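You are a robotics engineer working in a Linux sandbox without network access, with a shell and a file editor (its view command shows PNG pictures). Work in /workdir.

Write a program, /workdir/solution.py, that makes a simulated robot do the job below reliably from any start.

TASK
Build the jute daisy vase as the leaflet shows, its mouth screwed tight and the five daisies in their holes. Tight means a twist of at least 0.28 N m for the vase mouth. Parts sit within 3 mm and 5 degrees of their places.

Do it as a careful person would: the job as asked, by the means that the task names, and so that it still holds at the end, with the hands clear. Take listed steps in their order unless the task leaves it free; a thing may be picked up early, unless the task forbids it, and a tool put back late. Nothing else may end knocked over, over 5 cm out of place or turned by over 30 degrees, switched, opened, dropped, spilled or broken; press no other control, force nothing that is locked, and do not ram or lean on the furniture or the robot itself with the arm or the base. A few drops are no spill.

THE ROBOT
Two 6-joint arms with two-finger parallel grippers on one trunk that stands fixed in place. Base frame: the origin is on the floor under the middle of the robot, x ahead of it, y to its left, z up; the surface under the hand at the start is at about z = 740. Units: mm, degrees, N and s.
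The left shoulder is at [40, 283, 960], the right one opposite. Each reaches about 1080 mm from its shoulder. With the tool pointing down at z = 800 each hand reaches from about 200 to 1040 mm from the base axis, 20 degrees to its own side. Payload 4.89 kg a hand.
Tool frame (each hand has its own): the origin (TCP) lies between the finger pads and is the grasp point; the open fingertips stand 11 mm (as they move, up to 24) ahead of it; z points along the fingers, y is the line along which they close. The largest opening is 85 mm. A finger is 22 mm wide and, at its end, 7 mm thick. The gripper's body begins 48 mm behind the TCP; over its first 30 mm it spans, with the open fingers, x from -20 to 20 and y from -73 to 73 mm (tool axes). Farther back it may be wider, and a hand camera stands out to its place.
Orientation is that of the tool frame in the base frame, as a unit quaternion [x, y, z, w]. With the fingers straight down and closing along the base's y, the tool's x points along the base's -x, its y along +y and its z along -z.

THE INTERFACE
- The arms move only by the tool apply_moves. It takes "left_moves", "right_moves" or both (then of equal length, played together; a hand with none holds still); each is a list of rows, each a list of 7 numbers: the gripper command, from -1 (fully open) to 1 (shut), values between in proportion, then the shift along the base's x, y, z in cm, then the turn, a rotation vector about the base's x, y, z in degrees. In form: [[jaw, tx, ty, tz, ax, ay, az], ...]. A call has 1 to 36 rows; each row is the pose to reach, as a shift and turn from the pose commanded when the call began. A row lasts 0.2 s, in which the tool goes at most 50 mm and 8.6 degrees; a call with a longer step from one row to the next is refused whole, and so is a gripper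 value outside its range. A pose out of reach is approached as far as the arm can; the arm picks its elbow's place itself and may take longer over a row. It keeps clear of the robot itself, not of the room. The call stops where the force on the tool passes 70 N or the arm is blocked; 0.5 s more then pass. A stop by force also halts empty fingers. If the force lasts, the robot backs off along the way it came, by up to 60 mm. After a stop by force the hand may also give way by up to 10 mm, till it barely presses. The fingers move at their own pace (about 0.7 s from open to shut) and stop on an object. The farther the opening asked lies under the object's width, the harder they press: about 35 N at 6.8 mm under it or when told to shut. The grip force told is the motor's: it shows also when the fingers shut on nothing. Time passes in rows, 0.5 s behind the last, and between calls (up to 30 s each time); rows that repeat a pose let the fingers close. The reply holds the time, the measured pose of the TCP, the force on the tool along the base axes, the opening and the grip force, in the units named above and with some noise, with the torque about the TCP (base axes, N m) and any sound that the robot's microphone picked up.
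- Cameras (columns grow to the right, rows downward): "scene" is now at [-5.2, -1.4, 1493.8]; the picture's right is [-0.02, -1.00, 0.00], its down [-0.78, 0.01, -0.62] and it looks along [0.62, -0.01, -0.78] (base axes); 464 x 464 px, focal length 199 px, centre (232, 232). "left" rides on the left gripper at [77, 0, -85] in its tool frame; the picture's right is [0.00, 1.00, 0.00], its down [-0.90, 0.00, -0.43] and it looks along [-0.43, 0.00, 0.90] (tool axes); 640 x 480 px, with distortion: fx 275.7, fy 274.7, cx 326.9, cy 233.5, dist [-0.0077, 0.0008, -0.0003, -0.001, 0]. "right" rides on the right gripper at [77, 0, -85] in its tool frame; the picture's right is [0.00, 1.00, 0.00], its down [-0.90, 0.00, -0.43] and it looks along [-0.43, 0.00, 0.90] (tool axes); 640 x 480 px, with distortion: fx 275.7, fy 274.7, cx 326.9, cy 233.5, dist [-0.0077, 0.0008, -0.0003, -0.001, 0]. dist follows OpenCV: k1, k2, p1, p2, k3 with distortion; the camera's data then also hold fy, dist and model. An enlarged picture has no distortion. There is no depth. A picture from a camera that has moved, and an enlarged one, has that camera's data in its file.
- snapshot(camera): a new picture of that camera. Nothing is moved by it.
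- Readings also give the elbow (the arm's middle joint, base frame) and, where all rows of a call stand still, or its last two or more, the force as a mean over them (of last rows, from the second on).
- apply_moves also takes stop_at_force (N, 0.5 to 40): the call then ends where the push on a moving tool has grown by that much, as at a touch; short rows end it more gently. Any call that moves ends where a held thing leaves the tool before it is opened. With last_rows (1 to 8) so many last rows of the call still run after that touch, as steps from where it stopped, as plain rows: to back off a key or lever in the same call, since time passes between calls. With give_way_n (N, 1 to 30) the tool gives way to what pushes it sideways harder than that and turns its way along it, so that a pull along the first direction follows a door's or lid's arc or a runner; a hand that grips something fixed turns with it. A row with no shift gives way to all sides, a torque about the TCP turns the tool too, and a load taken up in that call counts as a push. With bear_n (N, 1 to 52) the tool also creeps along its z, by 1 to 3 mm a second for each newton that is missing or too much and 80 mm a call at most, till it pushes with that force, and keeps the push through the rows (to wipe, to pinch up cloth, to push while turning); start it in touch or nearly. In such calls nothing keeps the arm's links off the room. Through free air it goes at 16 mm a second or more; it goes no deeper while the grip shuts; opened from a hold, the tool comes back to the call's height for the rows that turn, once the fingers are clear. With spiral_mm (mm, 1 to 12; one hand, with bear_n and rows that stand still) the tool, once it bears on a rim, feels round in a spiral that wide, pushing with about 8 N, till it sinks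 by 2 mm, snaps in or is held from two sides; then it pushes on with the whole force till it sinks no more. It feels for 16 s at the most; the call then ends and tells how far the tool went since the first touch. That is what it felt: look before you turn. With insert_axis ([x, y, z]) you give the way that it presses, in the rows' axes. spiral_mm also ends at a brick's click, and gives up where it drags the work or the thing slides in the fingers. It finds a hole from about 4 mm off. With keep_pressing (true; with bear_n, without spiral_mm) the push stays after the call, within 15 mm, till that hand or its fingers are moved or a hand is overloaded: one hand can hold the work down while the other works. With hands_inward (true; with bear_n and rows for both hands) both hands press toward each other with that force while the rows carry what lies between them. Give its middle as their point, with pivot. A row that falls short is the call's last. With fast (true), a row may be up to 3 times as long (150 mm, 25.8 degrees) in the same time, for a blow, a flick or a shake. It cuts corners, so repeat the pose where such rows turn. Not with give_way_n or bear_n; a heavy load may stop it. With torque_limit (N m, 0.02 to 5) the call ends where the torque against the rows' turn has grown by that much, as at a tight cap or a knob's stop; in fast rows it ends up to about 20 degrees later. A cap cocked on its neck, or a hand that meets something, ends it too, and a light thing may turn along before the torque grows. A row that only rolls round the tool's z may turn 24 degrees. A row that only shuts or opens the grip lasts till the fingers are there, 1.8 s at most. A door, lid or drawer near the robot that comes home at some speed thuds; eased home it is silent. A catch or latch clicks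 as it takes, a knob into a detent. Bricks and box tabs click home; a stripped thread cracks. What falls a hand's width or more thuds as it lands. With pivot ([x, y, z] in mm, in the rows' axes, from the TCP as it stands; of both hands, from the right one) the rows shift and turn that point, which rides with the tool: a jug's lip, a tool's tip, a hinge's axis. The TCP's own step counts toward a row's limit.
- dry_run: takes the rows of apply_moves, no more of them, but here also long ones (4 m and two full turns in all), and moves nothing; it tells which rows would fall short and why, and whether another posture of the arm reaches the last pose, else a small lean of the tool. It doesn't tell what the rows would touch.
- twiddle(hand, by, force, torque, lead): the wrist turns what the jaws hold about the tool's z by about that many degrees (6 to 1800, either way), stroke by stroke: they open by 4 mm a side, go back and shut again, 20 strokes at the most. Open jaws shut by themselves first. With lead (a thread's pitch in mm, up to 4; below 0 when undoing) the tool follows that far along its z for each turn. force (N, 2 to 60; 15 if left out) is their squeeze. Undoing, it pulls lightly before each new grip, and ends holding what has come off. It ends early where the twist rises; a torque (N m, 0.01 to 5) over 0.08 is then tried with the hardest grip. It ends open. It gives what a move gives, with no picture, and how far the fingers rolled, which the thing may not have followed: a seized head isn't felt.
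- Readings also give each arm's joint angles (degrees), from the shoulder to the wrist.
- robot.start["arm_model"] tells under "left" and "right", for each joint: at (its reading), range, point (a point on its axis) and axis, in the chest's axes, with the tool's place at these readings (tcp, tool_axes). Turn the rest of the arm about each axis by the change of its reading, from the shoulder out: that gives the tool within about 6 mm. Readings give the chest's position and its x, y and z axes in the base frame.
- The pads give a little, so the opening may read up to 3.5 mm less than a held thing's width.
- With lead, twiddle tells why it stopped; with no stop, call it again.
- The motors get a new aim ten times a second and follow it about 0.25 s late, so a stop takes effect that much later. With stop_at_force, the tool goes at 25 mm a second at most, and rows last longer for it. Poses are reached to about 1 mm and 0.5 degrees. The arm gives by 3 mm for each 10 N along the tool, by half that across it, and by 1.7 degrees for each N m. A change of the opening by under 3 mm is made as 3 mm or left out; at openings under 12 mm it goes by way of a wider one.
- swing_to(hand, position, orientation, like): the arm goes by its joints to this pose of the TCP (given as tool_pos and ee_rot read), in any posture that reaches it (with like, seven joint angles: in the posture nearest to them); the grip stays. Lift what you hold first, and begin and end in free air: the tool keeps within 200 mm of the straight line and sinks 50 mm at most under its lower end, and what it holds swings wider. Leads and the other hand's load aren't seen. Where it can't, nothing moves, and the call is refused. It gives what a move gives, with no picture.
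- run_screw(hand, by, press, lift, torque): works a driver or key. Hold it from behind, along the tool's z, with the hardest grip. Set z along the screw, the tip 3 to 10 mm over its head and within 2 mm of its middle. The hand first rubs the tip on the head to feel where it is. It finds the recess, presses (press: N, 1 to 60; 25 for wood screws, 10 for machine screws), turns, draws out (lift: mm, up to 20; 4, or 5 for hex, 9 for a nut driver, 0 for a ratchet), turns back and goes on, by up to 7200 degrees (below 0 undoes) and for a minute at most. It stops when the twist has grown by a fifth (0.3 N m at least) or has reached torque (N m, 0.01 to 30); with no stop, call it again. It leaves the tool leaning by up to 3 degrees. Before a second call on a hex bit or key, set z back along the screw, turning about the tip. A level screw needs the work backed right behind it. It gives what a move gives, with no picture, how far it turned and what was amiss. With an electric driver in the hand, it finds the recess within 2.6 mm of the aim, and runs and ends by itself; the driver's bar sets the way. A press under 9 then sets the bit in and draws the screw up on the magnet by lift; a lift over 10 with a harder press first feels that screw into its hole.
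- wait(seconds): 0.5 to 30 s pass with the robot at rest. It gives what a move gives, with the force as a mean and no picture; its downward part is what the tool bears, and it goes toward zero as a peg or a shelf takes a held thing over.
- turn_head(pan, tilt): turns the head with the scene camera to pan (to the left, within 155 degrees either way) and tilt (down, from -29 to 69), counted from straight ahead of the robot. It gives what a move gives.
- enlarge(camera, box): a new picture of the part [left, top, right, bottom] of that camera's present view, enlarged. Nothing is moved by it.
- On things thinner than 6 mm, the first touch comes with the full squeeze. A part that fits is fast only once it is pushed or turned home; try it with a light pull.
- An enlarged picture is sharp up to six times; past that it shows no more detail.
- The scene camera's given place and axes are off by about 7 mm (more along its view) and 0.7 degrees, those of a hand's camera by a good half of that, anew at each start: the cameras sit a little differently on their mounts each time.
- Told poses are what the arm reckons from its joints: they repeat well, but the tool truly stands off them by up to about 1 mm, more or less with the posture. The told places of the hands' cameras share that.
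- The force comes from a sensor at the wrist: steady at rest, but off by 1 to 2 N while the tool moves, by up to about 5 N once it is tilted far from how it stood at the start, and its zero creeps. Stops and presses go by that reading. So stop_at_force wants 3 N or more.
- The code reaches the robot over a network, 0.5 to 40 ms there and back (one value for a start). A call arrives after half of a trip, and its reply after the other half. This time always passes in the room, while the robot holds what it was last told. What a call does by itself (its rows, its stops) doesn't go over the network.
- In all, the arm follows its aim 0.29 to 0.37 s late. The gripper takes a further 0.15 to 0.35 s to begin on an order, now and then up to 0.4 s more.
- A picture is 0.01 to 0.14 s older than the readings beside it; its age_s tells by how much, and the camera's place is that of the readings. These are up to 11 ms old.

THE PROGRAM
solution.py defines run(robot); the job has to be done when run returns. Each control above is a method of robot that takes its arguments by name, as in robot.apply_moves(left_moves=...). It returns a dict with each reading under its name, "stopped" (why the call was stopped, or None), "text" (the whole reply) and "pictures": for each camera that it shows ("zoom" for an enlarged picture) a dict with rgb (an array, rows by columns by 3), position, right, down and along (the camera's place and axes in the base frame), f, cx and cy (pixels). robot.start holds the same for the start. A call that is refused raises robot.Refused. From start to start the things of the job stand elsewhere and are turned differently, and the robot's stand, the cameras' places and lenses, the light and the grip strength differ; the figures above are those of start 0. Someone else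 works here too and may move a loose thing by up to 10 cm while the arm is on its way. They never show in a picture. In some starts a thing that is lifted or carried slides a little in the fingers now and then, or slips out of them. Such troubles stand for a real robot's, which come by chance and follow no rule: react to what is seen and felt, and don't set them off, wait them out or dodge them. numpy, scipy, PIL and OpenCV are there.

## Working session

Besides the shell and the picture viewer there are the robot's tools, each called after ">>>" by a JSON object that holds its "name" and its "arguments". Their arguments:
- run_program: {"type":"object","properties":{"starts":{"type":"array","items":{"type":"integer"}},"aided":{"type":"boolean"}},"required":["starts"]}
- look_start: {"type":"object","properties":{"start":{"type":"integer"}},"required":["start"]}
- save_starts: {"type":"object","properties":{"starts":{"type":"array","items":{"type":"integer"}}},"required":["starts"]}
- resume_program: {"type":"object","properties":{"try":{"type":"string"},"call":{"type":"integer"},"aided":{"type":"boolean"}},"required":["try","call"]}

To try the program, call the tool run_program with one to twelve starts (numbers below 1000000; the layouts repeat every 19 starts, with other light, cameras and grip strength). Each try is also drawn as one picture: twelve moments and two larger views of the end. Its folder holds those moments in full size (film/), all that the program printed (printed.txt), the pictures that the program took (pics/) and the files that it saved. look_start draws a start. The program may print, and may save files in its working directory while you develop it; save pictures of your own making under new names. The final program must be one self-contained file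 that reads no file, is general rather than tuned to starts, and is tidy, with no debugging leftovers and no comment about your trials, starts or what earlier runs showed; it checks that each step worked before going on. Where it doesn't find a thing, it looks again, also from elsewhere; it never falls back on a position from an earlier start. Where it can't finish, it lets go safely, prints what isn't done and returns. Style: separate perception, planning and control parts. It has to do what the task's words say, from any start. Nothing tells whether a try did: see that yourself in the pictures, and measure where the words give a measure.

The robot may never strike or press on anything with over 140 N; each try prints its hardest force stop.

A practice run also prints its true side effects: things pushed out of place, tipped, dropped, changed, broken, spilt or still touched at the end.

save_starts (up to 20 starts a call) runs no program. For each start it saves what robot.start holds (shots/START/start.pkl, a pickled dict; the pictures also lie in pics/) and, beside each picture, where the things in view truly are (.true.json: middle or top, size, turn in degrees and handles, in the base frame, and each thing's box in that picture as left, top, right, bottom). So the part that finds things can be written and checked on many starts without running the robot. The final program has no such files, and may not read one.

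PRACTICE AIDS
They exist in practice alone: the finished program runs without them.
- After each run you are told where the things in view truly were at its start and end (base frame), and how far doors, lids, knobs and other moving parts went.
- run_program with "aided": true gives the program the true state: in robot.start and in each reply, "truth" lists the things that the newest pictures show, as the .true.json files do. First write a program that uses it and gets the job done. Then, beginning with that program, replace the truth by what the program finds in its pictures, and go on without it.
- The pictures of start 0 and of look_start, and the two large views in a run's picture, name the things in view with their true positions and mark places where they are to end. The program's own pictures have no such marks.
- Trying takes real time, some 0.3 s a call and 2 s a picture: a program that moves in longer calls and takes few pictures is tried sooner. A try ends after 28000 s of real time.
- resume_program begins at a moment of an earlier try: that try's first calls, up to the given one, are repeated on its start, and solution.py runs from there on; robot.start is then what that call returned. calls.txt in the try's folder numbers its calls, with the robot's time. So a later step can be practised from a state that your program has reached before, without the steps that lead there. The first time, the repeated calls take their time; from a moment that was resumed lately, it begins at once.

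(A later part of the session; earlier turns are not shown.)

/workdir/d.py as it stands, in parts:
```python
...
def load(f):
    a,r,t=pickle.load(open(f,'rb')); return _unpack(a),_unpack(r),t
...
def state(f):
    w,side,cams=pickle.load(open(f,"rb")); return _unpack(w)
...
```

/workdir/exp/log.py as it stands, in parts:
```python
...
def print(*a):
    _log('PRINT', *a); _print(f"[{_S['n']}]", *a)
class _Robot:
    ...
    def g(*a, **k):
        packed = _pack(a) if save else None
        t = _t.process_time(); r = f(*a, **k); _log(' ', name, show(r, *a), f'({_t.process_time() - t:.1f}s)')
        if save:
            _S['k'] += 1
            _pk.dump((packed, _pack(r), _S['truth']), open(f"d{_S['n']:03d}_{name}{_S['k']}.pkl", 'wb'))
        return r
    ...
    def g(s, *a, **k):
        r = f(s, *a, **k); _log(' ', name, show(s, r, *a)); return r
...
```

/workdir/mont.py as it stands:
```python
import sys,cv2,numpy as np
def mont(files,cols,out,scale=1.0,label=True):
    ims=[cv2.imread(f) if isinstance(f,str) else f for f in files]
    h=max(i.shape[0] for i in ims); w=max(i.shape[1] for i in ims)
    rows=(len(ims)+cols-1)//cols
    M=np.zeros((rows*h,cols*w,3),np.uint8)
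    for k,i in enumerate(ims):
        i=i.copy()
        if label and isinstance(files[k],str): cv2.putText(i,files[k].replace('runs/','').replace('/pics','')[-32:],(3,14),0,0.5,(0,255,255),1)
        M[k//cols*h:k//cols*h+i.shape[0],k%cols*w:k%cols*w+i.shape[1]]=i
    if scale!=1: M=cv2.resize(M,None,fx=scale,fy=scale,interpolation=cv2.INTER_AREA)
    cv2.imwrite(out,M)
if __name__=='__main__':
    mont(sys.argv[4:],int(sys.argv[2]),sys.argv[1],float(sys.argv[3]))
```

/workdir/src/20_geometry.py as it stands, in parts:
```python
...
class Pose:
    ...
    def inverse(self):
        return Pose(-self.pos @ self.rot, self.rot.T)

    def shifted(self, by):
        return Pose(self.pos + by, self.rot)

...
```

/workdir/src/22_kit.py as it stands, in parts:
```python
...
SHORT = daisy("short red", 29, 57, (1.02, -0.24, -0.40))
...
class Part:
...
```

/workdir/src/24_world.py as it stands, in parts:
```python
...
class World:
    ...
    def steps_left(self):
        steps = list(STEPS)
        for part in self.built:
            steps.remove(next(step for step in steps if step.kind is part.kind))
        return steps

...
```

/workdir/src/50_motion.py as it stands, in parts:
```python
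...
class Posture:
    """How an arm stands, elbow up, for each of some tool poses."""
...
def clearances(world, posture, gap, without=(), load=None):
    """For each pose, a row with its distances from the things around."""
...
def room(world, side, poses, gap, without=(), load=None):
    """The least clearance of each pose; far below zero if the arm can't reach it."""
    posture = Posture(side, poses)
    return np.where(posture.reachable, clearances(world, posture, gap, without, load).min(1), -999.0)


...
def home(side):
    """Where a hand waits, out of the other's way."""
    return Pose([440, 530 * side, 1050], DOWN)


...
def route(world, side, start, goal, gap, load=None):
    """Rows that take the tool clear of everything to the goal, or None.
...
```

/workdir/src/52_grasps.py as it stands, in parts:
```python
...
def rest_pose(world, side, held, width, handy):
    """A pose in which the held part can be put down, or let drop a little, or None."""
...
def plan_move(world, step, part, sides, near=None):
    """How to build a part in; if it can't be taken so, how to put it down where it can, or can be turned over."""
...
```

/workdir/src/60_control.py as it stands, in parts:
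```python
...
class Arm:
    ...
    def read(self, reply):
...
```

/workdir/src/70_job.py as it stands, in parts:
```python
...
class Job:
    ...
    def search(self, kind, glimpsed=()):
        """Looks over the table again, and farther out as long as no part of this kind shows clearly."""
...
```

```bash
cd /workdir && cat src/70_job.py
```

```text
# ======================================================================================
# The job
# ======================================================================================

TIGHT = 0.28            # N m, as the task asks
TIGHTEN_TO = 0.7        # the mouth rubs on the rings before it is home, so the twist is taken well past that
SWEEP_SHIFTS = ((0, 0), (-200, 0), (60, 40), (-30, 260), (-220, 260))
TIP_TRIALS = ((0, 0), (2.2, 0), (-2.2, 0), (1.1, 1.9), (-1.1, -1.9), (-1.1, 1.9), (1.1, -1.9), (4.4, 0), (-4.4, 0))
PASSES = 10             # at building a part in or at setting things right, for each part


class Job:
    def __init__(self, robot):
        self.troubles = (Trouble, robot.Refused)
        self.arms = {side: Arm(robot, side) for side in (LEFT, RIGHT)}
        self.head = Head(robot)
        self.world = None
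        self.side = LEFT    # of the arm that was last at work
        self.ready = False  # whether the fixtures are found and the cameras calibrated
        self.stale = False  # whether the loose parts may have moved since they were listed
        self.tried = None   # the grasp that was last planned
        self.astray = False  # whether a part was taken up and has not been accounted for since

    # ---- getting about ----

    def travel(self, arm, goal):
        gap = arm.gap if arm.held else max(arm.gap, arm.asked_gap)
        for stops in ([arm.pose, goal], [arm.pose, home(arm.side), goal]):
            legs = [route(self.world, arm.side, a, b, gap, arm.held) for a, b in zip(stops, stops[1:])]
            if all(legs):
                if arm.play(sum(legs, [])):
                    raise Trouble("the arm was stopped on its way")
                return
        raise Trouble("there is no free way")

    def park(self, arm):
        if norm(arm.pose.pos - home(arm.side).pos) < 20:
            return
        if self.world is None:
            arm.move(home(arm.side))
        else:
            self.travel(arm, home(arm.side))

    def use(self, side):
        self.park(self.arms[-side])
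        self.side = side
        return self.arms[side]

    def back_off(self, arm):
        """Draws an empty hand back along its fingers, then any hand up till it and its load are clear."""
        if arm.held is None:
            back = arm.pose @ Pose(-APPROACH * Z)
            now, then = clearances(self.world, Posture(arm.side, [arm.pose, back]), arm.gap).min(1)
            if then > min(now, 0):
                arm.move(back, 20.0)
        options = [arm.pose.shifted(lift * Z) for lift in range(0, 181, 10)]
        gap = arm.gap if arm.held else MAX_GAP
        free = clearances(self.world, Posture(arm.side, options), gap, load=arm.held).min(1) > 12
        if not free[0]:
            arm.move(options[np.argmax(free) if free.any() else 5], 20.0)

    # ---- looking round ----

    def sweep(self, shift=(0, 0)):
        """Pictures of the table from both hands; the pattern may be shifted ahead and outward."""
        views = []
        for side in (self.side, -self.side):
            arm = self.use(side)
            arm.asked_gap = MAX_GAP
            for pose in survey_poses(side, self.world.board([shift[0], side * shift[1], 0])):
                pose = nearest_free(self.world, side, pose, MAX_GAP)
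                if pose is not None:
                    self.travel(arm, pose)
                    views.append(arm.look())
        return views

    def take_stock(self):
        """Finds the board, the post, the leaflet and the parts, and calibrates the cameras on the way."""
        for arm in self.arms.values():
            self.park(arm)
        table = Box((450, -520, TABLE_Z), (950, 520, TABLE_Z)).surface()
        for points in (table, table * [1.2, 2, 1]):
            overview = self.head.look(points)
            rough = find_board([overview], (700, 0), (320, 400), range(-30, 31, 5))
            if rough is not None:
                break
        else:
            raise Unfinished("the board is not in sight")
        self.world = World(rough, Part(POST, rough.shifted(POST_HEIGHT * Z)))
        views = self.sweep()
        calibrate(views, rough(plane_grid([30, 0, 6], (230, 480), 0.8)))
        for arm in self.arms.values():
            refine_by_fingers(arm.camera, [view for view in views if view.camera is arm.camera])
        for view in views:
            view.pose = view.told @ view.camera.correction
        yaw = signed_angle(X, rough.rot[:, 0], Z)
        board = fit_board(views, find_board(views, rough.pos, (50, 50), yaw + np.arange(-6, 7, 2)) or rough)
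        align_scene_camera(overview, board, rough)
        for camera in (self.head.camera, *(arm.camera for arm in self.arms.values())):
            measure_blue(camera, [view for view in (overview, *views) if view.camera is camera], board)
        post = fit_part(views, POST, board.shifted(POST_HEIGHT * Z), [2, 2, 0, 0, 0, 0], (4, 3, 2, 1))
        self.world, self.ready, self.stale = World(board, post), True, False
        self.list_parts(views)

    def list_parts(self, views, shift=(0, 0), lost=None):
        """Adds what a sweep shows to what is known of the loose parts."""
        world = self.world
        world.leaflet = world.leaflet or find_leaflet(views, world.board)
        wanted = [step.kind for step in world.steps_left()]
        centre, reach = world.board([shift[0] - 25, 0, 0]), (245, 500 + shift[1])
        found = find_parts(views, replace(world, loose=[]), wanted, centre, reach, lost)
        world.loose = choose(found + world.loose, wanted)

    def search(self, kind, glimpsed=()):
        """Looks over the table again, and farther out as long as no part of this kind shows clearly."""
        for part in self.world.loose:
            part.score = FAINT
        self.world.loose += glimpsed
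        for shift in SWEEP_SHIFTS:
            self.list_parts(self.sweep(shift), shift, kind)
            if any(part.kind is kind and part.score > SURE for part in self.world.loose):
                return

    def look_from_two_sides(self, arm, part, tool):
        """Two pictures of a part, from near a tool pose."""
        kind = part.kind
        arm.asked_gap = MAX_GAP
        poses = look_poses(self.world, arm.side, tool, part.pose((kind.top + kind.bottom) / 2 * Z), MAX_GAP)
        if poses is None:
            raise Trouble("there is no room to look at it")
        views = []
        for pose in sorted(poses, key=lambda p: norm(p.pos - arm.pose.pos)):
            self.travel(arm, pose)
            views.append(arm.look(np.vstack(part.hulls(30))))
        return views

    def look_at_vase(self, arm, part):
        """Pictures of a part on or over the vase, from the hand and from the head.

        Once the block is in, both are set right by it.
        """
        blocks = [other for other in self.world.built if other.kind is BLOCK]
        points = np.vstack([hull for other in (part, *blocks) for hull in other.hulls(10 if blocks else 20)])
        views = [arm.look(points), self.head.look(points)]
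        views[1].hide_hand(arm.pose, arm.gap)
        for block, (view, bare) in product(blocks, zip(views, without(views, part.hulls(1.5) + self.world.flowers()))):
            view.pose = view.pose.shifted(-block_offset(bare, block))
        return views

    # ---- picking up and putting down ----

    def choose_move(self, step):
        """The part to take next and how: one of the step's kind, or else one that lies in its way."""
        world, sides = self.world, [self.side, -self.side]
        if not any(part.kind is step.kind for part in world.loose):
            self.search(step.kind)
        wanted = [part for part in world.loose if part.kind is step.kind]
        if not wanted:
            raise Unfinished(f"no {step.kind.name} is to be found")
        plans = [(part, plan) for part in wanted for plan in [plan_move(world, step, part, sides)] if plan]
        if plans:
            return min(plans, key=lambda pair: pair[1].grasp.cost + 10 * (not pair[1].builds))
        points = np.vstack(wanted[0].hulls())
        for part in sorted(world.loose, key=lambda other: other.distance(points).min())[1:3]:
            if part.distance(points).min() < 60 and (plan := plan_move(world, None, part, sides)):
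                return part, plan
        raise Trouble("there is no room to grasp it")

    def pick(self, arm, part, grasp):
        arm.set_gap(grasp.opening)
        self.travel(arm, grasp.tool @ Pose(-APPROACH * Z))
        if not is_there(arm.look(np.vstack(part.hulls(20))), part):
            self.world.loose.remove(part)
            raise Trouble("it has been moved")
        touched = arm.feel(grasp.tool, 7.0)
        if touched and norm(arm.pose.pos - grasp.tool.pos) > 2.5:
            raise Trouble("the fingers met something on their way")
        if not arm.grip(grasp.width, part.kind.pinch):
            arm.set_gap(grasp.opening)
            raise Trouble("the fingers did not close on it")
        arm.held = Part(part.kind, arm.pose.inverse() @ part.pose)
        self.world.loose.remove(part)
        self.astray = True
        arm.move(arm.pose.shifted(30 * Z), 10.0)
        self.back_off(arm)

    def put_down(self, arm):
        """Lays the held part on a free spot."""
        held = arm.held
        goal = rest_pose(self.world, arm.side, held, arm.gap, True) or rest_pose(self.world, arm.side, held, arm.gap, False)
        if goal is None:
            raise Trouble("there is no free spot to put it down")
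        tool = goal @ held.pose.inverse()
        self.travel(arm, tool.shifted(25 * Z))
        arm.feel(tool, 4.0)
        arm.release(10)
        self.world.loose.append(Part(held.kind, goal, SURE))
        self.astray = False
        self.back_off(arm)

    # ---- building in ----

    def see_held_daisy(self, arm, slide, swing):
        views = self.look_at_vase(arm, Part(arm.held.kind, arm.pose @ arm.held.pose))
        return fit_held_daisy(without(views, self.world.flowers()), arm.held, arm.pose, arm.gap, slide, swing)

    def measure(self, arm, base):
        """Sees how the held part sits in the fingers, against the thing that it goes on.

        Returns how far the part's lower end was from where it was thought to be.
        """
        held = arm.held
        expected = Part(held.kind, arm.pose @ held.pose)
        if held.kind.shape == "daisy":
            seen = self.see_held_daisy(arm, 12, 42)
        else:
            view = arm.look(np.vstack([*expected.hulls(8), base.hulls(6)[0]]))
            found = fit_base(without([view], expected.hulls(1.5))[0], base)
            base.pose = found.pose if found.score > 0.3 else base.pose
            seen = fit_held([view], held, arm.pose, arm.gap)
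        if seen.score < SURE:
            raise Trouble("it can't be made out in the fingers")
        held.pose = arm.pose.inverse() @ seen.pose
        return norm(seen.pose(held.kind.bottom * Z) - expected.pose(held.kind.bottom * Z))

    def line_up(self, arm, step):
        """Brings the held part just over its way in. Returns its seat."""
        world, held, base = self.world, arm.held, self.world.base_of(step)
        for _ in range(3):
            seat = seat_spin(world, arm.side, held, free_seat(world, step), arm.roll, -0.5)
            if seat is None:
                raise Trouble("it sits askew in the fingers")
            place, tool = base.pose.inverse() @ seat, seat @ held.pose.inverse()
            self.travel(arm, tool.shifted(hover_shift(world, held.kind, seat, tool)))
            if self.measure(arm, base) < 5:
                break
        entry = base.pose @ place.shifted((base.kind.top + 5 - place.pos[2] - held.kind.bottom) * Z)
        tool = entry @ held.pose.inverse()
        arm.move(Pose(at_height(tool.pos, arm.pose.pos[2]), tool.rot), 15.0)
        arm.feel(tool, 5.0)
        if held.kind.shape == "daisy":
            seen = self.see_held_daisy(arm, 3, 3)
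            if seen.score > SURE:
                held.pose = arm.pose.inverse() @ seen.pose
                arm.move(entry @ held.pose.inverse())
        return base.pose @ place

    def slide_down(self, arm, seat):
        """Takes a ring down the post as far as the hand can follow. Tells whether it went on.

        The grip flattens the ring, and the post's cone makes it round again.
        """
        ring, tool = arm.held.kind, seat @ arm.held.pose.inverse()
        entered = tool.shifted((self.world.post.pose.pos[2] - 9 - seat.pos[2] - ring.bottom) * Z)
        if arm.creep(entered, 15.0, 5):
            arm.feel_round(12, 3)
            if arm.pose.pos[2] > entered.pos[2] + 1:
                return False
        low = tool.pos[2] + lowest_stand(self.world, arm.side, tool, 2 * ring.radius + 8)
        for _ in range(3):
            arm.feel(Pose(at_height(arm.aim, low), tool.rot), 20.0)
            if arm.pose.pos[2] < low + 4:
                break
            arm.feel_round(12, 2)
        arm.release(8)
        return True

    def set_on(self, arm, seat):
        """Sets the mouth or the block into its seat. Tells whether it got there."""
        tool = seat @ arm.held.pose.inverse()
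        arm.creep(arm.pose.shifted(-4 * Z), 6.0, 1)
        for _ in range(2):
            arm.feel(tool.shifted(-2.5 * Z), 6.0)
            if arm.pose.pos[2] < tool.pos[2] + 1.5:
                arm.release(10)
                return True
            arm.feel_round(8, 3)
            tool = Pose(at_height(arm.pose.pos, tool.pos[2]), tool.rot)
        return False

    def plant(self, arm, seat):
        """Lowers a daisy's stem into its hole, trying round about as long as the tip meets the block.

        Tells whether it met the hole's bottom.
        """
        kind, tool = arm.held.kind, seat @ arm.held.pose.inverse()
        level = frame(Z, np.cross(tool.rot[:, 1], Z))
        for spot in TIP_TRIALS:
            aim = tool.shifted(level[:, :2] @ spot)
            if any(spot):
                above = arm.pose.pos[2] + 3.5
                arm.play([Pose(at_height(pose.pos, above), tool.rot) for pose in (arm.pose, arm.pose, aim, aim)])
            if not arm.creep(aim.shifted((HOLE_DEPTH - 5) * Z), 4.0, 4):
                break
        else:
            return False
        if not arm.feel(aim.shifted(-5 * Z), 4.0) or arm.pose.pos[2] > aim.pos[2] + 6:
            return False
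        arm.release(12 if kind is TALL else 7)
        if kind is TALL:    # it leans too far if it settles in a corner of its hole, so the pads centre it once more
            for spare in (1, 12):
                arm.set_gap(2 * kind.radius + spare)
        return True

    def insert(self, arm, step):
        seat_it = {"ring": self.slide_down, "daisy": self.plant}.get(step.kind.shape, self.set_on)
        for _ in range(3):
            if seat_it(arm, self.line_up(arm, step)):
                return
            arm.move(arm.pose.shifted(8 * Z), 4.0)
            self.back_off(arm)
        raise Trouble("it does not go in")

    def tighten(self, arm, rise):
        """Screws the mouth down stroke by stroke from so far up its thread, till it bears the twist."""
        cup, post = MOUTH.bodies[0], self.world.post.pose
        width = 2 * cup.radius
        grip = post(((cup.low + cup.high) / 2 - TIP_DEPTHS["mouth"][0] + tip_ahead(width)) * Z)
        left, borne = rise / THREAD_PITCH * 360, 0.0
        arm.asked_gap = width + 10
        while borne < TIGHTEN_TO and left > -500:
            level = Pose(grip + max(left, 0) / 360 * THREAD_PITCH * Z, turn_onto(arm.pose.axis, -Z) @ arm.pose.rot)
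            arm.move(level @ Pose(rot=turn(Z, -arm.roll - STROKE_END)), 20.0)
            if not arm.grip(width, MOUTH.pinch):
                arm.release(20)
                raise Trouble("the fingers did not close on it")
            stroke = min(left - 50, 2 * STROKE_END)
            if stroke < 5 or arm.screw(stroke, 20.0, TIGHT) or stroke < 2 * STROKE_END:
                borne = max(borne, arm.wind_up(TIGHTEN_TO))
            left -= max(arm.roll + STROKE_END, 60)
            arm.release(10)
        if borne < TIGHT + 0.05:
            raise Trouble("it does not get tight")
        print(f"The mouth is tight: it bore {borne:.2f} N m.")

    def see_seated(self, views, kind, seat):
        if kind.shape == "daisy":
            return fit_planted(views, kind, seat, self.world.built)
        if kind.shape == "ring":
            post = Cylinder(kind.top + 9, self.world.post.pose.pos[2] - seat.pos[2], 14.5)
            views = without(views, [seat(post.surface())])
        return fit_built(views, kind, seat)

    def count_in(self, seen, seat):
        pos = at_height(seen.pose.pos, seat.pos[2])
        axis = seen.pose.axis if seen.kind.shape == "daisy" else Z
        self.world.built.append(Part(seen.kind, Pose(pos, frame(axis, seen.pose.rot[:, 0]))))
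        self.astray, self.world.failed = False, []

    def finish(self, arm, step, rise=THREAD_LENGTH):
        """Screws the part down if it is the mouth, draws the hand clear, and checks that the part sits right."""
        seat = final_seat(self.world, step)
        with self.world.reserved(step.kind, seat) as part:
            if step.kind is MOUTH:
                self.tighten(arm, rise)
            self.back_off(arm)
            seen = self.see_seated(self.look_at_vase(arm, part), step.kind, seat)
        if not sits_in(seen, seat):
            raise Trouble("it does not sit in its place")
        self.count_in(seen, seat)

    # ---- the order of the work ----

    def advance(self, step):
        """Takes one part and builds it in, or moves it to a better spot."""
        world = self.world
        part, plan = self.choose_move(step)
        arm, self.tried = self.use(plan.grasp.side), plan.grasp
        seen = refit(without(self.look_from_two_sides(arm, part, plan.grasp.tool), world.flowers()), part)
        if seen.score < SURE:
            world.loose.remove(part)
            raise Trouble("it is not where it was")
        part.pose = seen.pose
        if seen.kind is not part.kind:
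            for other in world.loose:
                other.kind = part.kind if other.kind is seen.kind else other.kind
            part.kind = seen.kind
            return
        plan = plan_move(world, step if part.kind is step.kind else None, part, [arm.side], plan.grasp.tool)
        if plan is None:
            world.failed.append(self.tried)
            return
        self.tried = plan.grasp
        self.pick(arm, part, plan.grasp)
        if plan.builds:
            self.insert(arm, step)
            self.finish(arm, step)
        else:
            self.put_down(arm)

    def inspect(self, step):
        """Looks for a part that has got away: in its seat first, then on the vase and on the table."""
        world, kind, arm = self.world, step.kind, self.arms[self.side]
        seat = final_seat(world, step)
        with world.reserved(kind, seat) as part:
            self.back_off(arm)
            views = self.look_from_two_sides(arm, part, Pose(seat.pos, DOWN))[:1] + self.look_at_vase(arm, part)
            seen = self.see_seated(views, kind, seat)
            on_thread = kind is MOUTH and sits_in(seen, seat, THREAD_LENGTH)
            if on_thread:
                self.travel(arm, Pose(seat.pos + 70 * Z, DOWN))
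        if on_thread:
            self.finish(arm, step, seen.pose.pos[2] - seat.pos[2])
        elif sits_in(seen, seat):
            self.count_in(seen, seat)
        else:
            self.astray = False
            self.search(kind, [caught for caught in [fit_caught(views, world, kind)] if caught.score > SURE])

    def let_go(self, arm):
        self.back_off(arm)
        if arm.held is not None:
            self.put_down(arm)

    def recover(self, step):
        """After trouble: frees the hand and finds out where the parts are."""
        arm = self.arms[self.side]
        if self.tried is not None:
            self.world.failed.append(self.tried)
            self.tried = None
        if arm.held is not None or not self.astray:
            self.let_go(arm)
        if self.astray:
            self.inspect(step)
        else:
            self.search(step.kind)
        self.stale = False

    def build(self):
        passes = Counter()
        while not self.ready or self.world.steps_left():
            step = self.world.steps_left()[0] if self.ready else STEPS[0]
            passes[step.kind] += 1
            if passes[step.kind] > PASSES * STEPS.count(step):
                raise Unfinished(f"the {step.kind.name} could not be built in")
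            try:
                if not self.ready:
                    self.take_stock()
                elif self.stale:
                    self.recover(step)
                else:
                    self.advance(step)
            except self.troubles as trouble:
                print(f"{step.kind.name}: {trouble}; looking again.")
                self.stale = True

    def leave(self):
        """Ends with both hands empty and clear of the work."""
        arm = self.arms[self.side]
        with suppress(*self.troubles):
            if self.world and (self.stale or arm.held is not None):
                self.let_go(arm)
        with suppress(*self.troubles):
            if arm.held is not None:
                arm.feel(Pose(at_height(arm.pose.pos, TABLE_Z), arm.pose.rot), 4.0)
                arm.release(10)
                self.back_off(arm)
        for arm in self.arms.values():
            with suppress(*self.troubles):
                self.park(arm)


def run(robot):
    job = Job(robot)
    try:
        job.build()
        print("The vase is built.")
    except Unfinished as reason:
        left = ", ".join(step.kind.name for step in (job.world.steps_left() if job.world else STEPS))
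        print(f"Stopped, as {reason}. Not built in: {left}.")
    job.leave()
```

```bash
cd /workdir && ls runs | tail -20 && cat d.py ed.py lg.sh dl.sh res.sh exp/log.py && ls runs/036_start31 | head -80
```

```text
030_start17
030_start5
030_start9
031_start9
032_start16
033_start16
034_start13
035_start16
036_start19
036_start20
036_start21
036_start22
036_start23
036_start24
036_start25
036_start26
036_start31
036_start33
036_start34
036_start37
# dev helpers: load the dev build without running
import pickle,sys,glob,os,subprocess
src=''.join(open(f).read() for f in sorted(glob.glob('/workdir/src/*.py')))
exec(compile(src,'all','exec'))
_l=open('/workdir/exp/log.py').read()
exec(_l[_l.index('_KINDS ='):_l.index('_RESUME = None')])
np.set_printoptions(precision=2, suppress=True, linewidth=200)
def load(f):
    a,r,t=pickle.load(open(f,'rb')); return _unpack(a),_unpack(r),t
def draw(view,parts,cols=((255,0,255),(0,255,255),(0,0,255),(0,255,0))):
    im=np.ascontiguousarray((view.rgb*(0.55+0.45*view.valid[...,None]))[...,::-1].astype(np.uint8))
    for p,c in zip(parts,list(cols)*9):
        e=outline_of(p.kind,p.pose.local(view.pose.pos))
        for q in view.project(p.pose(e[:,:3])): cv2.circle(im,tuple(int(v*16) for v in np.clip(q,-9e3,9e3)),16,c,-1,cv2.LINE_AA,4)
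    return im
from mont import mont
unpack=_unpack
def state(f):
    w,side,cams=pickle.load(open(f,"rb")); return _unpack(w)
import json
def picture(f):
    j=json.load(open(f[:-4]+'.json')); j['rgb']=cv2.imread(f)[...,::-1]; return j
def cams(f):
    c=pickle.load(open(f,"rb"))[2]; return {k:Camera(k,_unpack(v[0]),v[1]) for k,v in c.items()}
def sub(f, a, b):
    f='/workdir/src/'+f if '/' not in f else f
    s=open(f).read(); assert s.count(a)==1,(f,a,s.count(a)); open(f,'w').write(s.replace(a,b))
def between(f, a, b, new):
    f='/workdir/src/'+f if '/' not in f else f
    s=open(f).read(); i=s.index(a); j=s.index(b,i) if b else len(s); open(f,'w').write(s[:i]+new+s[j:])
#!/bin/sh
# lg.sh run from to : compact log
awk -v a=$2 -v b=$3 '/^\[/{n=substr($1,2)+0} n>=a&&n<=b' runs/$1/log.txt | sed -e 's/ *([0-9.]*s)$//' -e 's/  */ /g' -e 's/stopped in row \([0-9]*\) (\(left\|right\) hand): the /r\1 /' -e 's/; the commanded.*//' -e 's/force on the tool changed by as much as was asked/force/' -e 's/true tilt/tt/' -e 's/\[ /[/g' -e 's/ \]/]/g' | cut -c1-${4:-210}
#!/bin/sh
./lg.sh $1 $2 $3 ${4:-165} | grep -v '^ [a-z]* [a-z]* \(daisy\|ring\|block\|mouth\) at' | grep -v 'block_offset\|is_there\|feel False\|find_parts\|STEP\|stop: r[0-9]* force' | sed -e 's/short red daisy/SH/;s/middling white daisy/MI/;s/tall pink daisy/TA/;s/fit_held_daisy/fhd/;s/plan_move/pm/;s/ yaw [-0-9.]*//'
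#!/bin/sh
# res.sh runs/NNN_startS CALL : dev build that resumes from the state saved at that call
cd /workdir && ./build.sh exp/log.py $3 && python3 -c "
import base64,sys
print('\n_RESUME = (%d, %r)' % ($2, base64.b64encode(open('$1/s%03d.pkl' % $2,'rb').read())))" >> solution.py


# ---- dev logging ----
import pickle as _pk, time as _t, os as _os, traceback as _tb
np.set_printoptions(precision=2, suppress=True, linewidth=200)
_S = {'n': 0, 'clock': 0, 'truth': None, 'k': 0, 'job': None}
_print = print
def _log(*a):
    with open('log.txt', 'a') as f: _print(f"[{_S['n']} {_S['clock']:.0f}]", *a, file=f)
def print(*a):
    _log('PRINT', *a); _print(f"[{_S['n']}]", *a)
class _Robot:
    def __init__(s, r): s._r = r; s.start = r.start; s.Refused = r.Refused
    def __getattr__(s, name):
        f = getattr(s._r, name)
        def call(**kw):
            _S['n'] += 1
            r = f(**kw); _S['clock'] = r.get('clock', _S['clock'])
            if r.get('truth'): _S['truth'] = r['truth']
            if r.get('stopped'): _log('   stop:', r['stopped'][:150])
            for l in r['text'].split('\n'):
                if 'heard' in l or 'rolled' in l or 'short' in l[:60] or 'went since' in l: _log('   >>', l[:200])
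            return r
        return call
def _near(kind, pos):
    w = {'stem': 'five', 'vase': 'vase m', 'post': 'vase f'}.get(kind.name.split()[0], kind.name.split()[0])
    T = [t for t in _S['truth'] or [] if t['name'].startswith(w)]
    if not T: return ''
    t = min(T, key=lambda t: norm(np.array(t['centre']) - pos))
    return f"err {pos - t['centre']} true tilt {t['tilt']} yaw {t['yaw']}"
def _p(p): return f"{p.kind.name} at {p.pose.pos} tilt {angle_between(p.pose.axis, Z):.1f} score {p.score:.2f} " + _near(p.kind, p.pose((p.kind.top + p.kind.bottom) / 2 * Z))
def _pack(o):
    if isinstance(o, View): return ('V', o.rgb.astype(np.uint8), np.packbits(o.valid > 0.5), o.f, o.centre, _pack(o.told), _pack(o.pose), o.camera.name, _pack(o.camera.correction), o.camera.blue)
    if isinstance(o, Pose): return ('P', o.pos, o.rot)
    if isinstance(o, Part): return ('T', o.kind.name, _pack(o.pose), o.score)
    if isinstance(o, Kind): return ('K', o.name)
    if isinstance(o, World): return ('W', *(_pack(x) for x in (o.board, o.post, o.leaflet, o.loose, o.built)))
    if isinstance(o, (list, tuple)): return [_pack(x) for x in o]
    return o
def _wrap(name, show, save=True):
    f = globals()[name]
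    def g(*a, **k):
        packed = _pack(a) if save else None
        t = _t.process_time(); r = f(*a, **k); _log(' ', name, show(r, *a), f'({_t.process_time() - t:.1f}s)')
        if save:
            _S['k'] += 1
            _pk.dump((packed, _pack(r), _S['truth']), open(f"d{_S['n']:03d}_{name}{_S['k']}.pkl", 'wb'))
        return r
    globals()[name] = g
_wrap('refit', lambda r, v, p: _p(r) + f' moved {norm(r.pose.pos - p.pose.pos):.1f}')
_wrap('fit_base', lambda r, v, b: f'{v.camera.name} {b.kind.name} shift {r.pose.pos - b.pose.pos} score {r.score:.2f}')
for _n in ('fit_held', 'fit_held_daisy'): _wrap(_n, lambda r, v, h, t, *a: _p(r) + f' slid {t.local(r.pose.pos) - h.pose.pos} turned {rotation_vector(t.rot.T @ r.pose.rot @ h.pose.rot.T)}')
_wrap('block_offset', lambda r, v, b: f'{v.camera.name} {r}')
_wrap('is_there', lambda r, v, p: f'{r} {fit_part([v], p.kind, p.pose, [0.7, 0.7, 0.7, 1, 1, 1], FINE[1:]).score:.2f}')
for _n in ('fit_built', 'fit_planted'): _wrap(_n, lambda r, v, k, s, *a: _p(r) + f' off {r.pose.pos - s.pos}')
_wrap('fit_caught', lambda r, *a: _p(r))
_wrap('find_parts', lambda r, *a: ''.join('\n      ' + _p(p) for p in r))
_wrap('plan_move', lambda r, w, st, p, *a: 'None' if r is None else f'{p.kind.name} side {r.grasp.side} builds {r.builds} slant {r.grasp.slant} lean {angle_between(r.grasp.tool.axis, -Z):.0f} w {r.grasp.width} cost {r.grasp.cost:.1f}', False)
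def _wrapm(cls, name, show):
    f = getattr(cls, name)
    def g(s, *a, **k):
        r = f(s, *a, **k); _log(' ', name, show(s, r, *a)); return r
    setattr(cls, name, g)
_wrapm(Arm, 'feel', lambda s, r, g, f: f'{r} left {s.pose.pos - g.pos} F {s.force} gap {s.gap} sq {s.squeeze}')
_wrapm(Arm, 'grip', lambda s, r, w, u: f'{r} gap {s.gap} of {w} squeeze {s.squeeze}')
_wrapm(Arm, 'screw', lambda s, r, d, *a: f'{d:.0f} {r} roll {s.roll:.0f} F {s.force}')
_wrapm(Arm, 'wind_up', lambda s, r, t: f'{r:.2f}')
_KINDS = {k.name: k for k in (*ROUND_KINDS, *DAISY_KINDS, POST)}
def _unpack(o):
    if isinstance(o, list): return [_unpack(x) for x in o]
    if isinstance(o, tuple) and o and isinstance(o[0], str):
        if o[0] == 'P': return Pose(o[1], o[2])
        if o[0] == 'T': return Part(_KINDS[o[1]], _unpack(o[2]), o[3])
        if o[0] == 'K': return _KINDS[o[1]]
        if o[0] == 'W': return World(*(_unpack(x) for x in o[1:]))
        if o[0] == 'V':
            v = View.__new__(View); v.rgb = o[1].astype(np.float32); h, w = v.rgb.shape[:2]
            v.valid = np.unpackbits(o[2])[:h * w].reshape(h, w).astype(np.float32); v.f, v.centre = o[3], o[4]
            v.told, v.pose = _unpack(o[5]), _unpack(o[6]); v.camera = Camera(o[7], _unpack(o[8]), o[9]); return v
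    return o
_RESUME = None
_stock = Job.take_stock
def _take_stock(s):
    if _RESUME is None: return _stock(s)
    import base64
    w, s.side, cams = _pk.loads(base64.b64decode(_RESUME[1])); s.world = _unpack(w); s.ready = True
    for c in (s.head.camera, *(a.camera for a in s.arms.values())): c.correction, c.blue = _unpack(cams[c.name][0]), cams[c.name][1]
    for a in s.arms.values(): a.asked_gap = a.gap
Job.take_stock = _take_stock
def _state(job):
    _pk.dump((_pack(job.world), job.side, {c.name: (_pack(c.correction), c.blue) for c in (job.head.camera, *(a.camera for a in job.arms.values()))}), open(f"s{_S['n']:03d}.pkl", 'wb'))
_adv = Job.advance
def _advance(s, step):
    _log('STEP', step.kind.name); _state(s); return _adv(s, step)
Job.advance = _advance
_run = run
def run(robot):
    r = _Robot(robot)
    if _RESUME: _S['n'] = _RESUME[0]; r.start = r.wait(seconds=0.5)
    try: _run(r)
    except Exception: print(_tb.format_exc()[-900:])
calls.txt
d022_find_parts1.pkl
d027_refit2.pkl
d030_is_there3.pkl
d036_fit_base4.pkl
d036_fit_held5.pkl
d048_fit_built6.pkl
d052_refit7.pkl
d055_is_there8.pkl
d061_fit_base9.pkl
d061_fit_held10.pkl
d073_fit_built11.pkl
d077_refit12.pkl
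d080_is_there13.pkl
d086_fit_base14.pkl
d086_fit_held15.pkl
d098_fit_built16.pkl
d102_refit17.pkl
d105_is_there18.pkl
d111_fit_base19.pkl
d111_fit_held20.pkl
d123_fit_built21.pkl
d127_refit22.pkl
d130_is_there23.pkl
d136_fit_base24.pkl
d136_fit_held25.pkl
d148_fit_built26.pkl
d153_refit27.pkl
d156_is_there28.pkl
d162_fit_base29.pkl
d162_fit_held30.pkl
d215_fit_built31.pkl
d219_refit32.pkl
d222_is_there33.pkl
d228_fit_base34.pkl
d228_fit_held35.pkl
d236_fit_built36.pkl
d241_refit37.pkl
d244_is_there38.pkl
d251_block_offset39.pkl
d251_block_offset40.pkl
d251_fit_held_daisy41.pkl
d255_block_offset42.pkl
d255_block_offset43.pkl
d255_fit_held_daisy44.pkl
d265_block_offset45.pkl
d265_block_offset46.pkl
d265_fit_planted47.pkl
d269_refit48.pkl
d272_is_there49.pkl
film
film.png
log.txt
pics
printed.txt
s022.pkl
s048.pkl
s073.pkl
s098.pkl
s123.pkl
s148.pkl
s215.pkl
s236.pkl
s265.pkl
solution.py
```

```bash
cd /workdir && ./lg.sh 036_start31 262 290 230
```

```text
[265 462] block_offset left [0.43 0.42 -1.04]
[265 462] block_offset scene [0.38 -0.85 0.29]
[265 462] fit_planted short red daisy at [725.06 84.35 931.98] tilt 3.9 score 0.66 err [-0.45 1.89 0.04] tt 3 yaw -20.0 off [0.69 -2.48 -0.52]
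[265 462] STEP short red daisy
[265 462] plan_move short red daisy side 1 builds False slant 90 lean 60 w 9.0 cost 9.0
[269 476] refit short red daisy at [755.7 28.5 762.62] tilt 89.2 score 0.78 err [0.33 0.56 -1.71] tt 90 yaw -177.0 moved 1.1
[269 476] plan_move short red daisy side 1 builds False slant 90 lean 60 w 9.0 cost 8.8
[272 483] is_there True 0.79
[273 485] feel False left [0.2 0.12 -0.28] F [0.5 -2.6 0.6] gap 17.6 sq 0.0
[275 487] grip True gap 7.3 of 9.0 squeeze 24.2
[277 491] PRINT short red daisy: there is no free way; looking again.
[277 491] PRINT short red daisy: there is no free way; looking again.
[277 491] PRINT short red daisy: there is no free way; looking again.
[277 491] PRINT short red daisy: there is no free way; looking again.
[277 491] PRINT short red daisy: there is no free way; looking again.
[277 491] PRINT short red daisy: there is no free way; looking again.
[277 491] PRINT short red daisy: there is no free way; looking again.
[277 491] PRINT short red daisy: there is no free way; looking again.
[277 491] PRINT short red daisy: there is no free way; looking again.
[277 491] PRINT short red daisy: there is no free way; looking again.
[277 491] PRINT short red daisy: there is no free way; looking again.
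[277 491] PRINT short red daisy: there is no free way; looking again.
[277 491] PRINT short red daisy: there is no free way; looking again.
[277 491] PRINT short red daisy: there is no free way; looking again.
[277 491] PRINT short red daisy: there is no free way; looking again.
[277 491] PRINT short red daisy: there is no free way; looking again.
[277 491] PRINT short red daisy: there is no free way; looking again.
[277 491] PRINT short red daisy: there is no free way; looking again.
[277 491] PRINT short red daisy: there is no free way; looking again.
[277 491] PRINT Stopped, as the short red daisy could not be built in. Not built in: short red daisy, middling white daisy, middling white daisy, tall pink daisy.
[278 524] stop: r21 force
[278 524] feel True left [0. -0.3 41.3] F [1.4 -3.1 1.8] gap 6.8 sq 23.7
```

```bash
cd /workdir && export OMP_NUM_THREADS=1 && tail -12 runs/036_start31/calls.txt | cut -c1-300 && cat > t.py <<'E'
from d import *
w=state('runs/036_start31/s265.pkl')
a,r,t=load('runs/036_start31/d269_refit48.pkl')
for p in w.loose: print(p.kind.name,p.pose.pos,p.pose.axis)
part=[p for p in w.loose if p.kind is SHORT][0]; part.pose=r.pose
step=w.steps_left()[0]
print(w.post.pose.pos)
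pl=plan_move(w,step,part,[1,-1]); g=pl.grasp
pl=plan_move(w,step,part,[1],g.tool); g=pl.grasp
print(g.tool.pos,g.tool.rot,g.width,g.slant, Posture(1,[g.tool]).roll)
held=Part(part.kind,g.tool.inverse()@part.pose); w.loose.remove(part)
for lift in range(30,200,10):
    p=g.tool.shifted(lift*Z); print(lift, clearances(w,Posture(1,[p]),7.3,load=held).min(1), room(w,1,[p],7.3,load=held), Posture(1,[p]).roll)
goal=rest_pose(w,1,held,7.3,True); tool=goal@held.pose.inverse(); print(tool.pos,tool.rot,room(w,1,[tool,tool.shifted(25*Z)],7.3,load=held),Posture(1,[tool]).roll)
for lift in (30,40,60,100):
    print(lift, route(w,1,g.tool.shifted(lift*Z),tool.shifted(25*Z),7.3,held) is not None, route(w,1,g.tool.shifted(lift*Z),home(1),7.3,held) is not None)
print(route(w,1,home(1),tool.shifted(25*Z),7.3,held) is not None)
E
python3 t.py
```

```text
271 482.6 s apply_moves
272 482.7 s enlarge
273 484.9 s apply_moves
274 486.4 s apply_moves
275 487.4 s apply_moves
276 489.0 s apply_moves
277 490.7 s apply_moves
278 524.0 s apply_moves
279 525.5 s apply_moves
280 526.7 s apply_moves
281 529.3 s apply_moves
282 536.6 s apply_moves
tall pink daisy [717.11 -81.62 768.47] [-0.98 -0.19 -0.11]
middling white daisy [863.15  30.85 753.17] [ 0.68 -0.73  0.05]
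middling white daisy [ 864.58 -130.43  752.8 ] [0.81 0.59 0.06]
short red daisy [754.65  28.67 762.29] [-0.06  1.    0.  ]
[724.49 105.99 875.  ]
[732.6   26.68 781.78] [[ 0.5   0.07  0.86]
 [ 0.02 -1.    0.07]
 [ 0.87 -0.01 -0.5 ]] 9.0 90 [162.76]
30 [10.78] [10.78] [162.76]
40 [6.32] [6.32] [162.76]
50 [5.02] [5.02] [162.76]
60 [5.02] [5.02] [162.76]
70 [8.29] [8.29] [162.76]
80 [10.98] [10.98] [162.76]
90 [14.7] [14.7] [162.76]
100 [15.59] [15.59] [162.76]
110 [11.91] [11.91] [162.76]
120 [8.76] [8.76] [162.76]
130 [8.12] [8.12] [162.76]
140 [8.83] [8.83] [162.76]
150 [11.15] [11.15] [162.76]
160 [13.61] [13.61] [162.76]
170 [16.08] [16.08] [162.76]
180 [22.24] [22.24] [162.76]
190 [30.5] [30.5] [162.76]
[549.54  91.32 784.39] [[-1.    0.    0.  ]
 [-0.    0.97 -0.25]
 [-0.   -0.25 -0.97]] [ 0.58 25.58] [-15.39]
30 True False
40 True True
60 True True
100 False False
True
```

```bash
cd /workdir && grep -n "STEP\|stem block at\|PRINT" runs/036_start25/log.txt | cut -c1-160 | tail -22; python3 - <<'E'
import glob,pickle,re
for run in sorted(glob.glob('/workdir/runs/036_start*')):
    out=[]
    for f in sorted(glob.glob(run+'/d*.pkl'),key=lambda f:int(re.search(r'(\d+)\.pkl',f).group(1))):
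        if not re.search('fit_planted|fit_built|fit_held_daisy|refit',f): continue
        t=pickle.load(open(f,'rb'))[2]
        b=[x for x in t or [] if x['name'].startswith('five') and x['centre'][2]>880]
        m=[x for x in t or [] if x['name'].startswith('vase m')]
        if b: 
            s=(re.search(r'd(\d+)_(\w+?)\d+\.pkl',f).groups(),b[0]['yaw'],b[0]['centre'][:2],m[0]['yaw'] if m else None)
            if not out or s[1]!=out[-1][1]: out.append(s)
    print(run[-7:],[(int(o[0][0]),o[0][1][4:9],o[1]) for o in out])
E
```

```text
2:      stem block at [602.25 -92.73 760.76] tilt 0.0 score 0.88 err [-0.75  0.27 -1.24] true tilt 0 yaw -83.0
14:[22 34] STEP green ring
31:[48 87] STEP cream ring
48:[73 122] STEP red ring
65:[98 156] STEP beige ring
82:[123 188] STEP purple ring
99:[148 219] STEP vase mouth
128:[200 360] PRINT The mouth is tight: it bore 1.06 N m.
130:[203 362] STEP stem block
132:[207 369]   refit stem block at [601.73 -93.36 762.59] tilt 0.1 score 0.98 err [-1.27 -0.36  0.59] true tilt 0 yaw -83.0 moved 2.0 (0.1s)
138:[216 383]   fit_held stem block at [714.58 110.81 917.42] tilt 0.5 score 1.00 err [-1.42 -1.19  0.42] true tilt 0 yaw -90.0 slid [-0.39 -0.33  0.46] turned 
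143:[224 391]   fit_built stem block at [673.88 153.59 888.96] tilt 0.3 score 0.79 err [-0.12 -0.41 -0.04] true tilt 0 yaw -90.0 off [-0.08 -0.15 -0.04] (0.2s)
144:[224 391] STEP short red daisy
168:[253 427] STEP short red daisy
191:[282 468] STEP middling white daisy
215:[311 510] STEP middling white daisy
238:[340 552] STEP tall pink daisy
289:[398 627] PRINT The vase is built.
start19 [(233, 'built', -180.0), (349, 'plant', 178.0)]
start20 [(258, 'built', 0.0), (357, 'plant', 1.0), (386, 'plant', 0.0)]
start21 [(230, 'built', 0.0), (287, 'plant', -1.0)]
start22 [(259, 'built', 0.0)]
start23 [(224, 'built', -90.0), (439, 'held_', -89.0), (488, 'plant', -90.0)]
start24 [(251, 'built', -1.0), (296, 'built', 0.0), (325, 'plant', -1.0), (398, 'plant', 0.0)]
start25 [(224, 'built', -90.0), (311, 'plant', -92.0), (398, 'plant', -94.0)]
start26 [(230, 'built', 90.0), (359, 'plant', 89.0)]
start31 [(236, 'built', 0.0)]
start33 [(229, 'built', -90.0), (322, 'plant', -91.0)]
start34 [(286, 'built', 90.0), (343, 'plant', 88.0), (372, 'plant', 89.0), (438, 'plant', 88.0)]
start37 [(222, 'built', 90.0), (404, 'plant', 91.0), (436, 'plant', 92.0)]
```

```bash
cd /workdir && ./dl.sh 036_start25 282 400 200; ./dl.sh 036_start19 320 350 200; ./dl.sh 036_start34 314 343 200
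```

```text
[282 468] fit_planted SH at [675.56 170.69 932.88] tilt 3.9 score 0.61 err [-0.44 -2.03 0.93] tt 3 off [1.71 -2.1 0.38]
[282 468] pm MI side 1 builds True slant 50 lean 30 w 29.0 cost 2.1
[282 468] pm MI side 1 builds True slant 70 lean 2 w 29.0 cost 2.9
[286 478] refit MI at [578.86 131.21 763.31] tilt 82.3 score 0.80 err [-0.9 -1.94 0.65] tt 80 moved 1.2
[286 478] pm MI side 1 builds True slant 50 lean 32 w 29.0 cost 2.3
[292 487] grip True gap 22.8 of 29.0 squeeze 8.5
[297 497] fhd MI at [692.74 153.22 1019.67] tilt 1.6 score 0.86 err [-0.64 -1.65 -0.32] tt 3 slid [-0.13 -0.19 0.22] turned [0.36 -1.46 -0.44]
[301 501] fhd MI at [692.89 152.92 980.89] tilt 1.1 score 0.84 err [-1. -1.41 -0.1] tt 1 slid [0.06 -0.03 0.53] turned [0.04 1.17 -0.03]
[307 507] feel True left [-0.35 -0.19 4.32] F [-0.7 -0.2 -1.] gap 22.8 sq 8.2
[311 510] fit_planted MI at [692.52 155.16 955.19] tilt 1.4 score 0.63 err [-1.4 -0.68 1.2] tt 3 off [-0.56 1.55 0.69]
[311 510] pm MI side 1 builds True slant 70 lean 10 w 29.0 cost 3.4
[315 520] refit MI at [768.35 85.15 766.37] tilt 71.8 score 0.83 err [0.16 -2.53 1.42] tt 72 moved 5.4
[315 520] pm MI side 1 builds True slant 70 lean 10 w 29.0 cost 3.4
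[321 529] grip True gap 22.8 of 29.0 squeeze 8.2
[326 539] fhd MI at [654.7 152.52 1041.38] tilt 0.8 score 0.80 err [-0.76 -1.45 -0.62] tt 2 slid [1.17 -0.56 1.21] turned [0.25 0.36 -0.71]
[330 544] fhd MI at [654.57 153.73 981.96] tilt 0.2 score 0.85 err [-0.51 -1.2 -0.04] tt 1 slid [-0.65 0.04 -0.24] turned [0.07 0.24 -0.18]
[336 550] feel True left [-0.58 -0.24 4.63] F [-1.3 0.6 -1.8] gap 23.2 sq 7.9
[340 552] fit_planted MI at [654.39 151.02 954.17] tilt 2.1 score 0.71 err [-0.41 -1.71 0.19] tt 2 off [-0.29 -2.55 -0.33]
[340 552] pm TA side 1 builds True slant 60 lean 16 w 42.0 cost 1.9
[344 566] refit TA at [777.74 138.93 770.17] tilt 73.6 score 0.78 err [0.37 -0.5 -0.1] tt 73 moved 8.4
[344 566] pm TA side 1 builds True slant 60 lean 16 w 42.0 cost 1.3
[350 575] grip True gap 32.9 of 42.0 squeeze 7.9
[354 582] fhd TA at [674.26 154.3 1066.57] tilt 0.7 score 0.81 err [-0.18 -1.93 -0.43] tt 1 slid [0.07 0.32 0.23] turned [-0.23 -0.35 0.4]
[358 587] fhd TA at [673.37 154.07 1005.61] tilt 1.9 score 0.69 err [-0.66 -3.49 -0.36] tt 1 slid [0.21 -0.32 -0.11] turned [-0.03 -1.7 0.09]
[362 591] feel True left [-0.21 -0.34 1.61] F [-0.4 0.5 -1.7] gap 32.9 sq 8.3
[366 595] feel True left [0.17 -0.15 2.04] F [-0.7 0.5 -2.1] gap 32.9 sq 8.7
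[370 599] feel True left [-0.09 0.37 2.29] F [-0.2 -0.1 -1.8] gap 32.9 sq 8.6
[374 603] feel True left [-0.01 0.07 2.26] F [-0.4 0.4 -1.5] gap 32.9 sq 8.3
[378 607] feel True left [-0.01 0.55 2.29] F [0. 0.5 -1.7] gap 32.9 sq 8.0
[382 611] feel True left [0.61 -0.02 2.11] F [-0.7 0.5 -2.1] gap 32.9 sq 8.4
[386 615] feel True left [-0.03 -0.16 2.06] F [-0.6 0.2 -1.8] gap 32.9 sq 8.2
[392 622] feel True left [0.05 -0.26 3.98] F [-0.5 -0.1 -1.6] gap 32.9 sq 8.0
[398 627] fit_planted TA at [675.58 147.88 978.03] tilt 3.9 score 0.66 err [-0.45 -2.1 0.14] tt 3 off [1.7 -5.71 -0.47]
[398 627] PRINT The vase is built.
[321 578] pm MI side -1 builds False slant -130 lean 50 w 4.6 cost 4.3
[321 578] pm MI side -1 builds True slant 60 lean 20 w 29.0 cost 1.2
[325 586] refit MI at [517.55 29.51 755.34] tilt 79.7 score 0.80 err [-0.94 0.17 0.06] tt 80 moved 1.3
[325 586] pm MI side -1 builds True slant 60 lean 20 w 29.0 cost 1.3
[331 595] grip True gap 22.6 of 29.0 squeeze 8.8
[335 605] fhd MI at [696.54 53.79 1020.69] tilt 0.4 score 0.86 err [1.3 -1.29 -0.31] tt 1 slid [0.24 -1.07 -0.38] turned [-0.1 -0.08 0.17]
[339 609] fhd MI at [695.38 53.77 980.9] tilt 1.7 score 0.88 err [0.46 -1.23 -0.08] tt 1 slid [0.93 -0.06 -0.78] turned [0.03 -1.71 -0.05]
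[345 615] feel True left [-0.26 -0.34 4.17] F [0.2 0.6 3.3] gap 22.6 sq 8.3
[349 618] fit_planted MI at [695.34 57.01 954.73] tilt 2.1 score 0.68 err [1.31 -0.3 0.75] tt 3 off [-0.05 2.12 0.23]
[349 618] pm MI side -1 builds False slant -130 lean 50 w 4.6 cost 4.3
[315 557] fit_planted SH at [723.7 70.21 932.79] tilt 3.5 score 0.68 err [-0.18 -1.35 0.84] tt 3 off [-0.26 -2.42 0.29]
[315 557] pm SH side -1 builds True slant 60 lean 5 w 29.0 cost 1.2
[319 562] refit SH at [696.06 -270.16 764.22] tilt 64.4 score 0.74 err [-0.33 -1.54 0.83] tt 64 moved 1.7
[319 562] pm SH side -1 builds True slant 60 lean 4 w 29.0 cost 1.0
[325 572] grip True gap 23.6 of 29.0 squeeze 7.9
[329 576] fhd SH at [723.7 31.52 998.22] tilt 3.7 score 0.87 err [-0.13 -1.96 -0.73] tt 0 slid [2.16 0.77 -2.03] turned [0.08 -3.6 -0.14]
[333 580] fhd SH at [724.1 34.45 959.22] tilt 0.7 score 0.79 err [0. -2.83 -0.78] tt 4 slid [-0.25 0.1 0.36] turned [-0.08 0.62 0.12]
[339 587] feel True left [-0.09 -0.88 4.45] F [5.8 3.4 2.8] gap 23.6 sq 8.1
[343 590] fit_planted SH at [723.59 35.78 931.63] tilt 2.1 score 0.67 err [-0.42 -1.1 -0.35] tt 3 off [-0.36 1.55 -0.87]
[343 590] pm MI side -1 builds True slant 60 lean 28 w 29.0 cost 2.6
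[343 590] pm MI side 1 builds True slant 70 lean 21 w 29.0 cost 6.7
```

```bash
cd /workdir && python3 - <<'E'
import glob,re
for run in sorted(glob.glob('/workdir/runs/036_start*')+glob.glob('/workdir/runs/030_start*')):
    L=open(run+'/log.txt').read().split('\n'); out=[]; cur=None; sc=[]
    for l in L:
        m=re.search(r'fit_held_daisy (\w)\w* .*score ([\d.]+).*turned \[(.*)\]',l)
        if m:
            if cur is None or cur['n']: cur={'k':m.group(1),'sc':[],'n':0,'t':[]}; out.append(cur)
            cur['sc'].append(m.group(2)); cur['t']=[float(x) for x in m.group(3).split()]
        elif 'feel True' in l and cur is not None and not cur.get('done'): cur['n']+=1; cur['F']=re.search(r'F \[(.*?)\]',l).group(1)
        elif ('fit_planted' in l or 'fit_built' in l or 'PRINT' in l) and cur is not None: cur['done']=1; cur['n']=cur['n'] or -1
    print(run[-11:],' | '.join(f"{c['k']}{c['n']} {'/'.join(s[1:] for s in c['sc'][-2:])} {c['t'][1]:.1f}" for c in out))
E
```

```text
030_start11 s1 .75/.75 0.9 | s1 .79/.77 0.2 | m1 .85/.82 -0.8 | m2 .77/.73 0.3 | t1 .84/.66 -0.2
030_start13 s1 .85/.81 0.8 | s1 .82/.77 0.0 | m1 .88/.86 0.1 | m1 .86/.86 -0.2 | t3 .85/.72 1.1
030_start16 s1 .77/.78 0.4 | s1 .83/.76 0.2 | m1 .86/.84 -0.6 | m1 .74/.75 -0.0 | t1 .84 -0.8 | t1 .83 -0.1
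030_start17 s1 .79/.80 0.8 | s1 .80/.76 -0.1 | m1 .81/.79 0.7 | m1 .82/.80 1.0 | t2 .82/.66 -1.1
/030_start5 
/030_start9 
036_start19 s1 .86/.86 -2.4 | s1 .81/.79 -0.1 | m1 .86/.88 -1.7 | m1 .84/.83 -0.7 | t3 .83/.70 0.8
036_start20 s1 .85/.82 -0.0 | s1 .85/.79 0.2 | m1 .89/.85 0.4 | m1 .85/.73 0.0 | t2 .86/.71 -0.6
036_start21 s1 .82/.83 0.1 | s1 .71/.74 -0.0 | m1 .81/.81 -0.3 | m1 .84/.79 -0.3 | t1 .77 -0.9 | t9 .75 1.9
036_start22 s1 .82/.82 -0.1 | s1 .84/.74 -0.4 | m1 .87/.84 -1.3 | m1 .89/.81 -0.2 | t8 .81/.66 -2.6
036_start23 s2 .84/.80 -0.2 | s1 .83/.85 -0.1 | s1 .79/.85 1.5 | m1 .85/.83 -0.1 | m1 .80/.85 -0.3 | t9 .81/.68 -3.3 | t8 .81/.68 -2.6
036_start24 s1 .77/.76 -0.0 | s1 .79/.77 0.1 | m1 .79/.80 0.3 | m1 .81/.85 1.5 | t1 .80 0.4 | t2 .77 -0.9
036_start25 s1 .74/.73 0.1 | s1 .84/.83 0.3 | m1 .86/.84 1.2 | m1 .80/.85 0.2 | t8 .81/.69 -1.7
036_start26 s1 .81/.78 0.1 | s1 .83/.76 -1.7 | m1 .86/.82 -0.5 | m1 .81/.65 -0.4 | t1 .80/.67 -0.1
036_start31 s1 .77/.78 1.5
036_start33 s1 .68/.64 1.3 | s1 .90/.77 -0.3 | m1 .91/.89 -0.2 | m1 .87/.73 -0.0 | t3 .83/.66 0.3
036_start34 s1 .87/.88 1.2 | s1 .87/.79 0.6 | m1 .88/.83 -0.0 | m2 .77/.71 0.0 | t2 .84/.68 -1.5
036_start37 s1 .86/.82 0.0 | s1 .86/.78 -1.1 | m1 .87/.85 0.2 | m1 .74/.67 0.3 | t1 .77/.73 -1.1
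```

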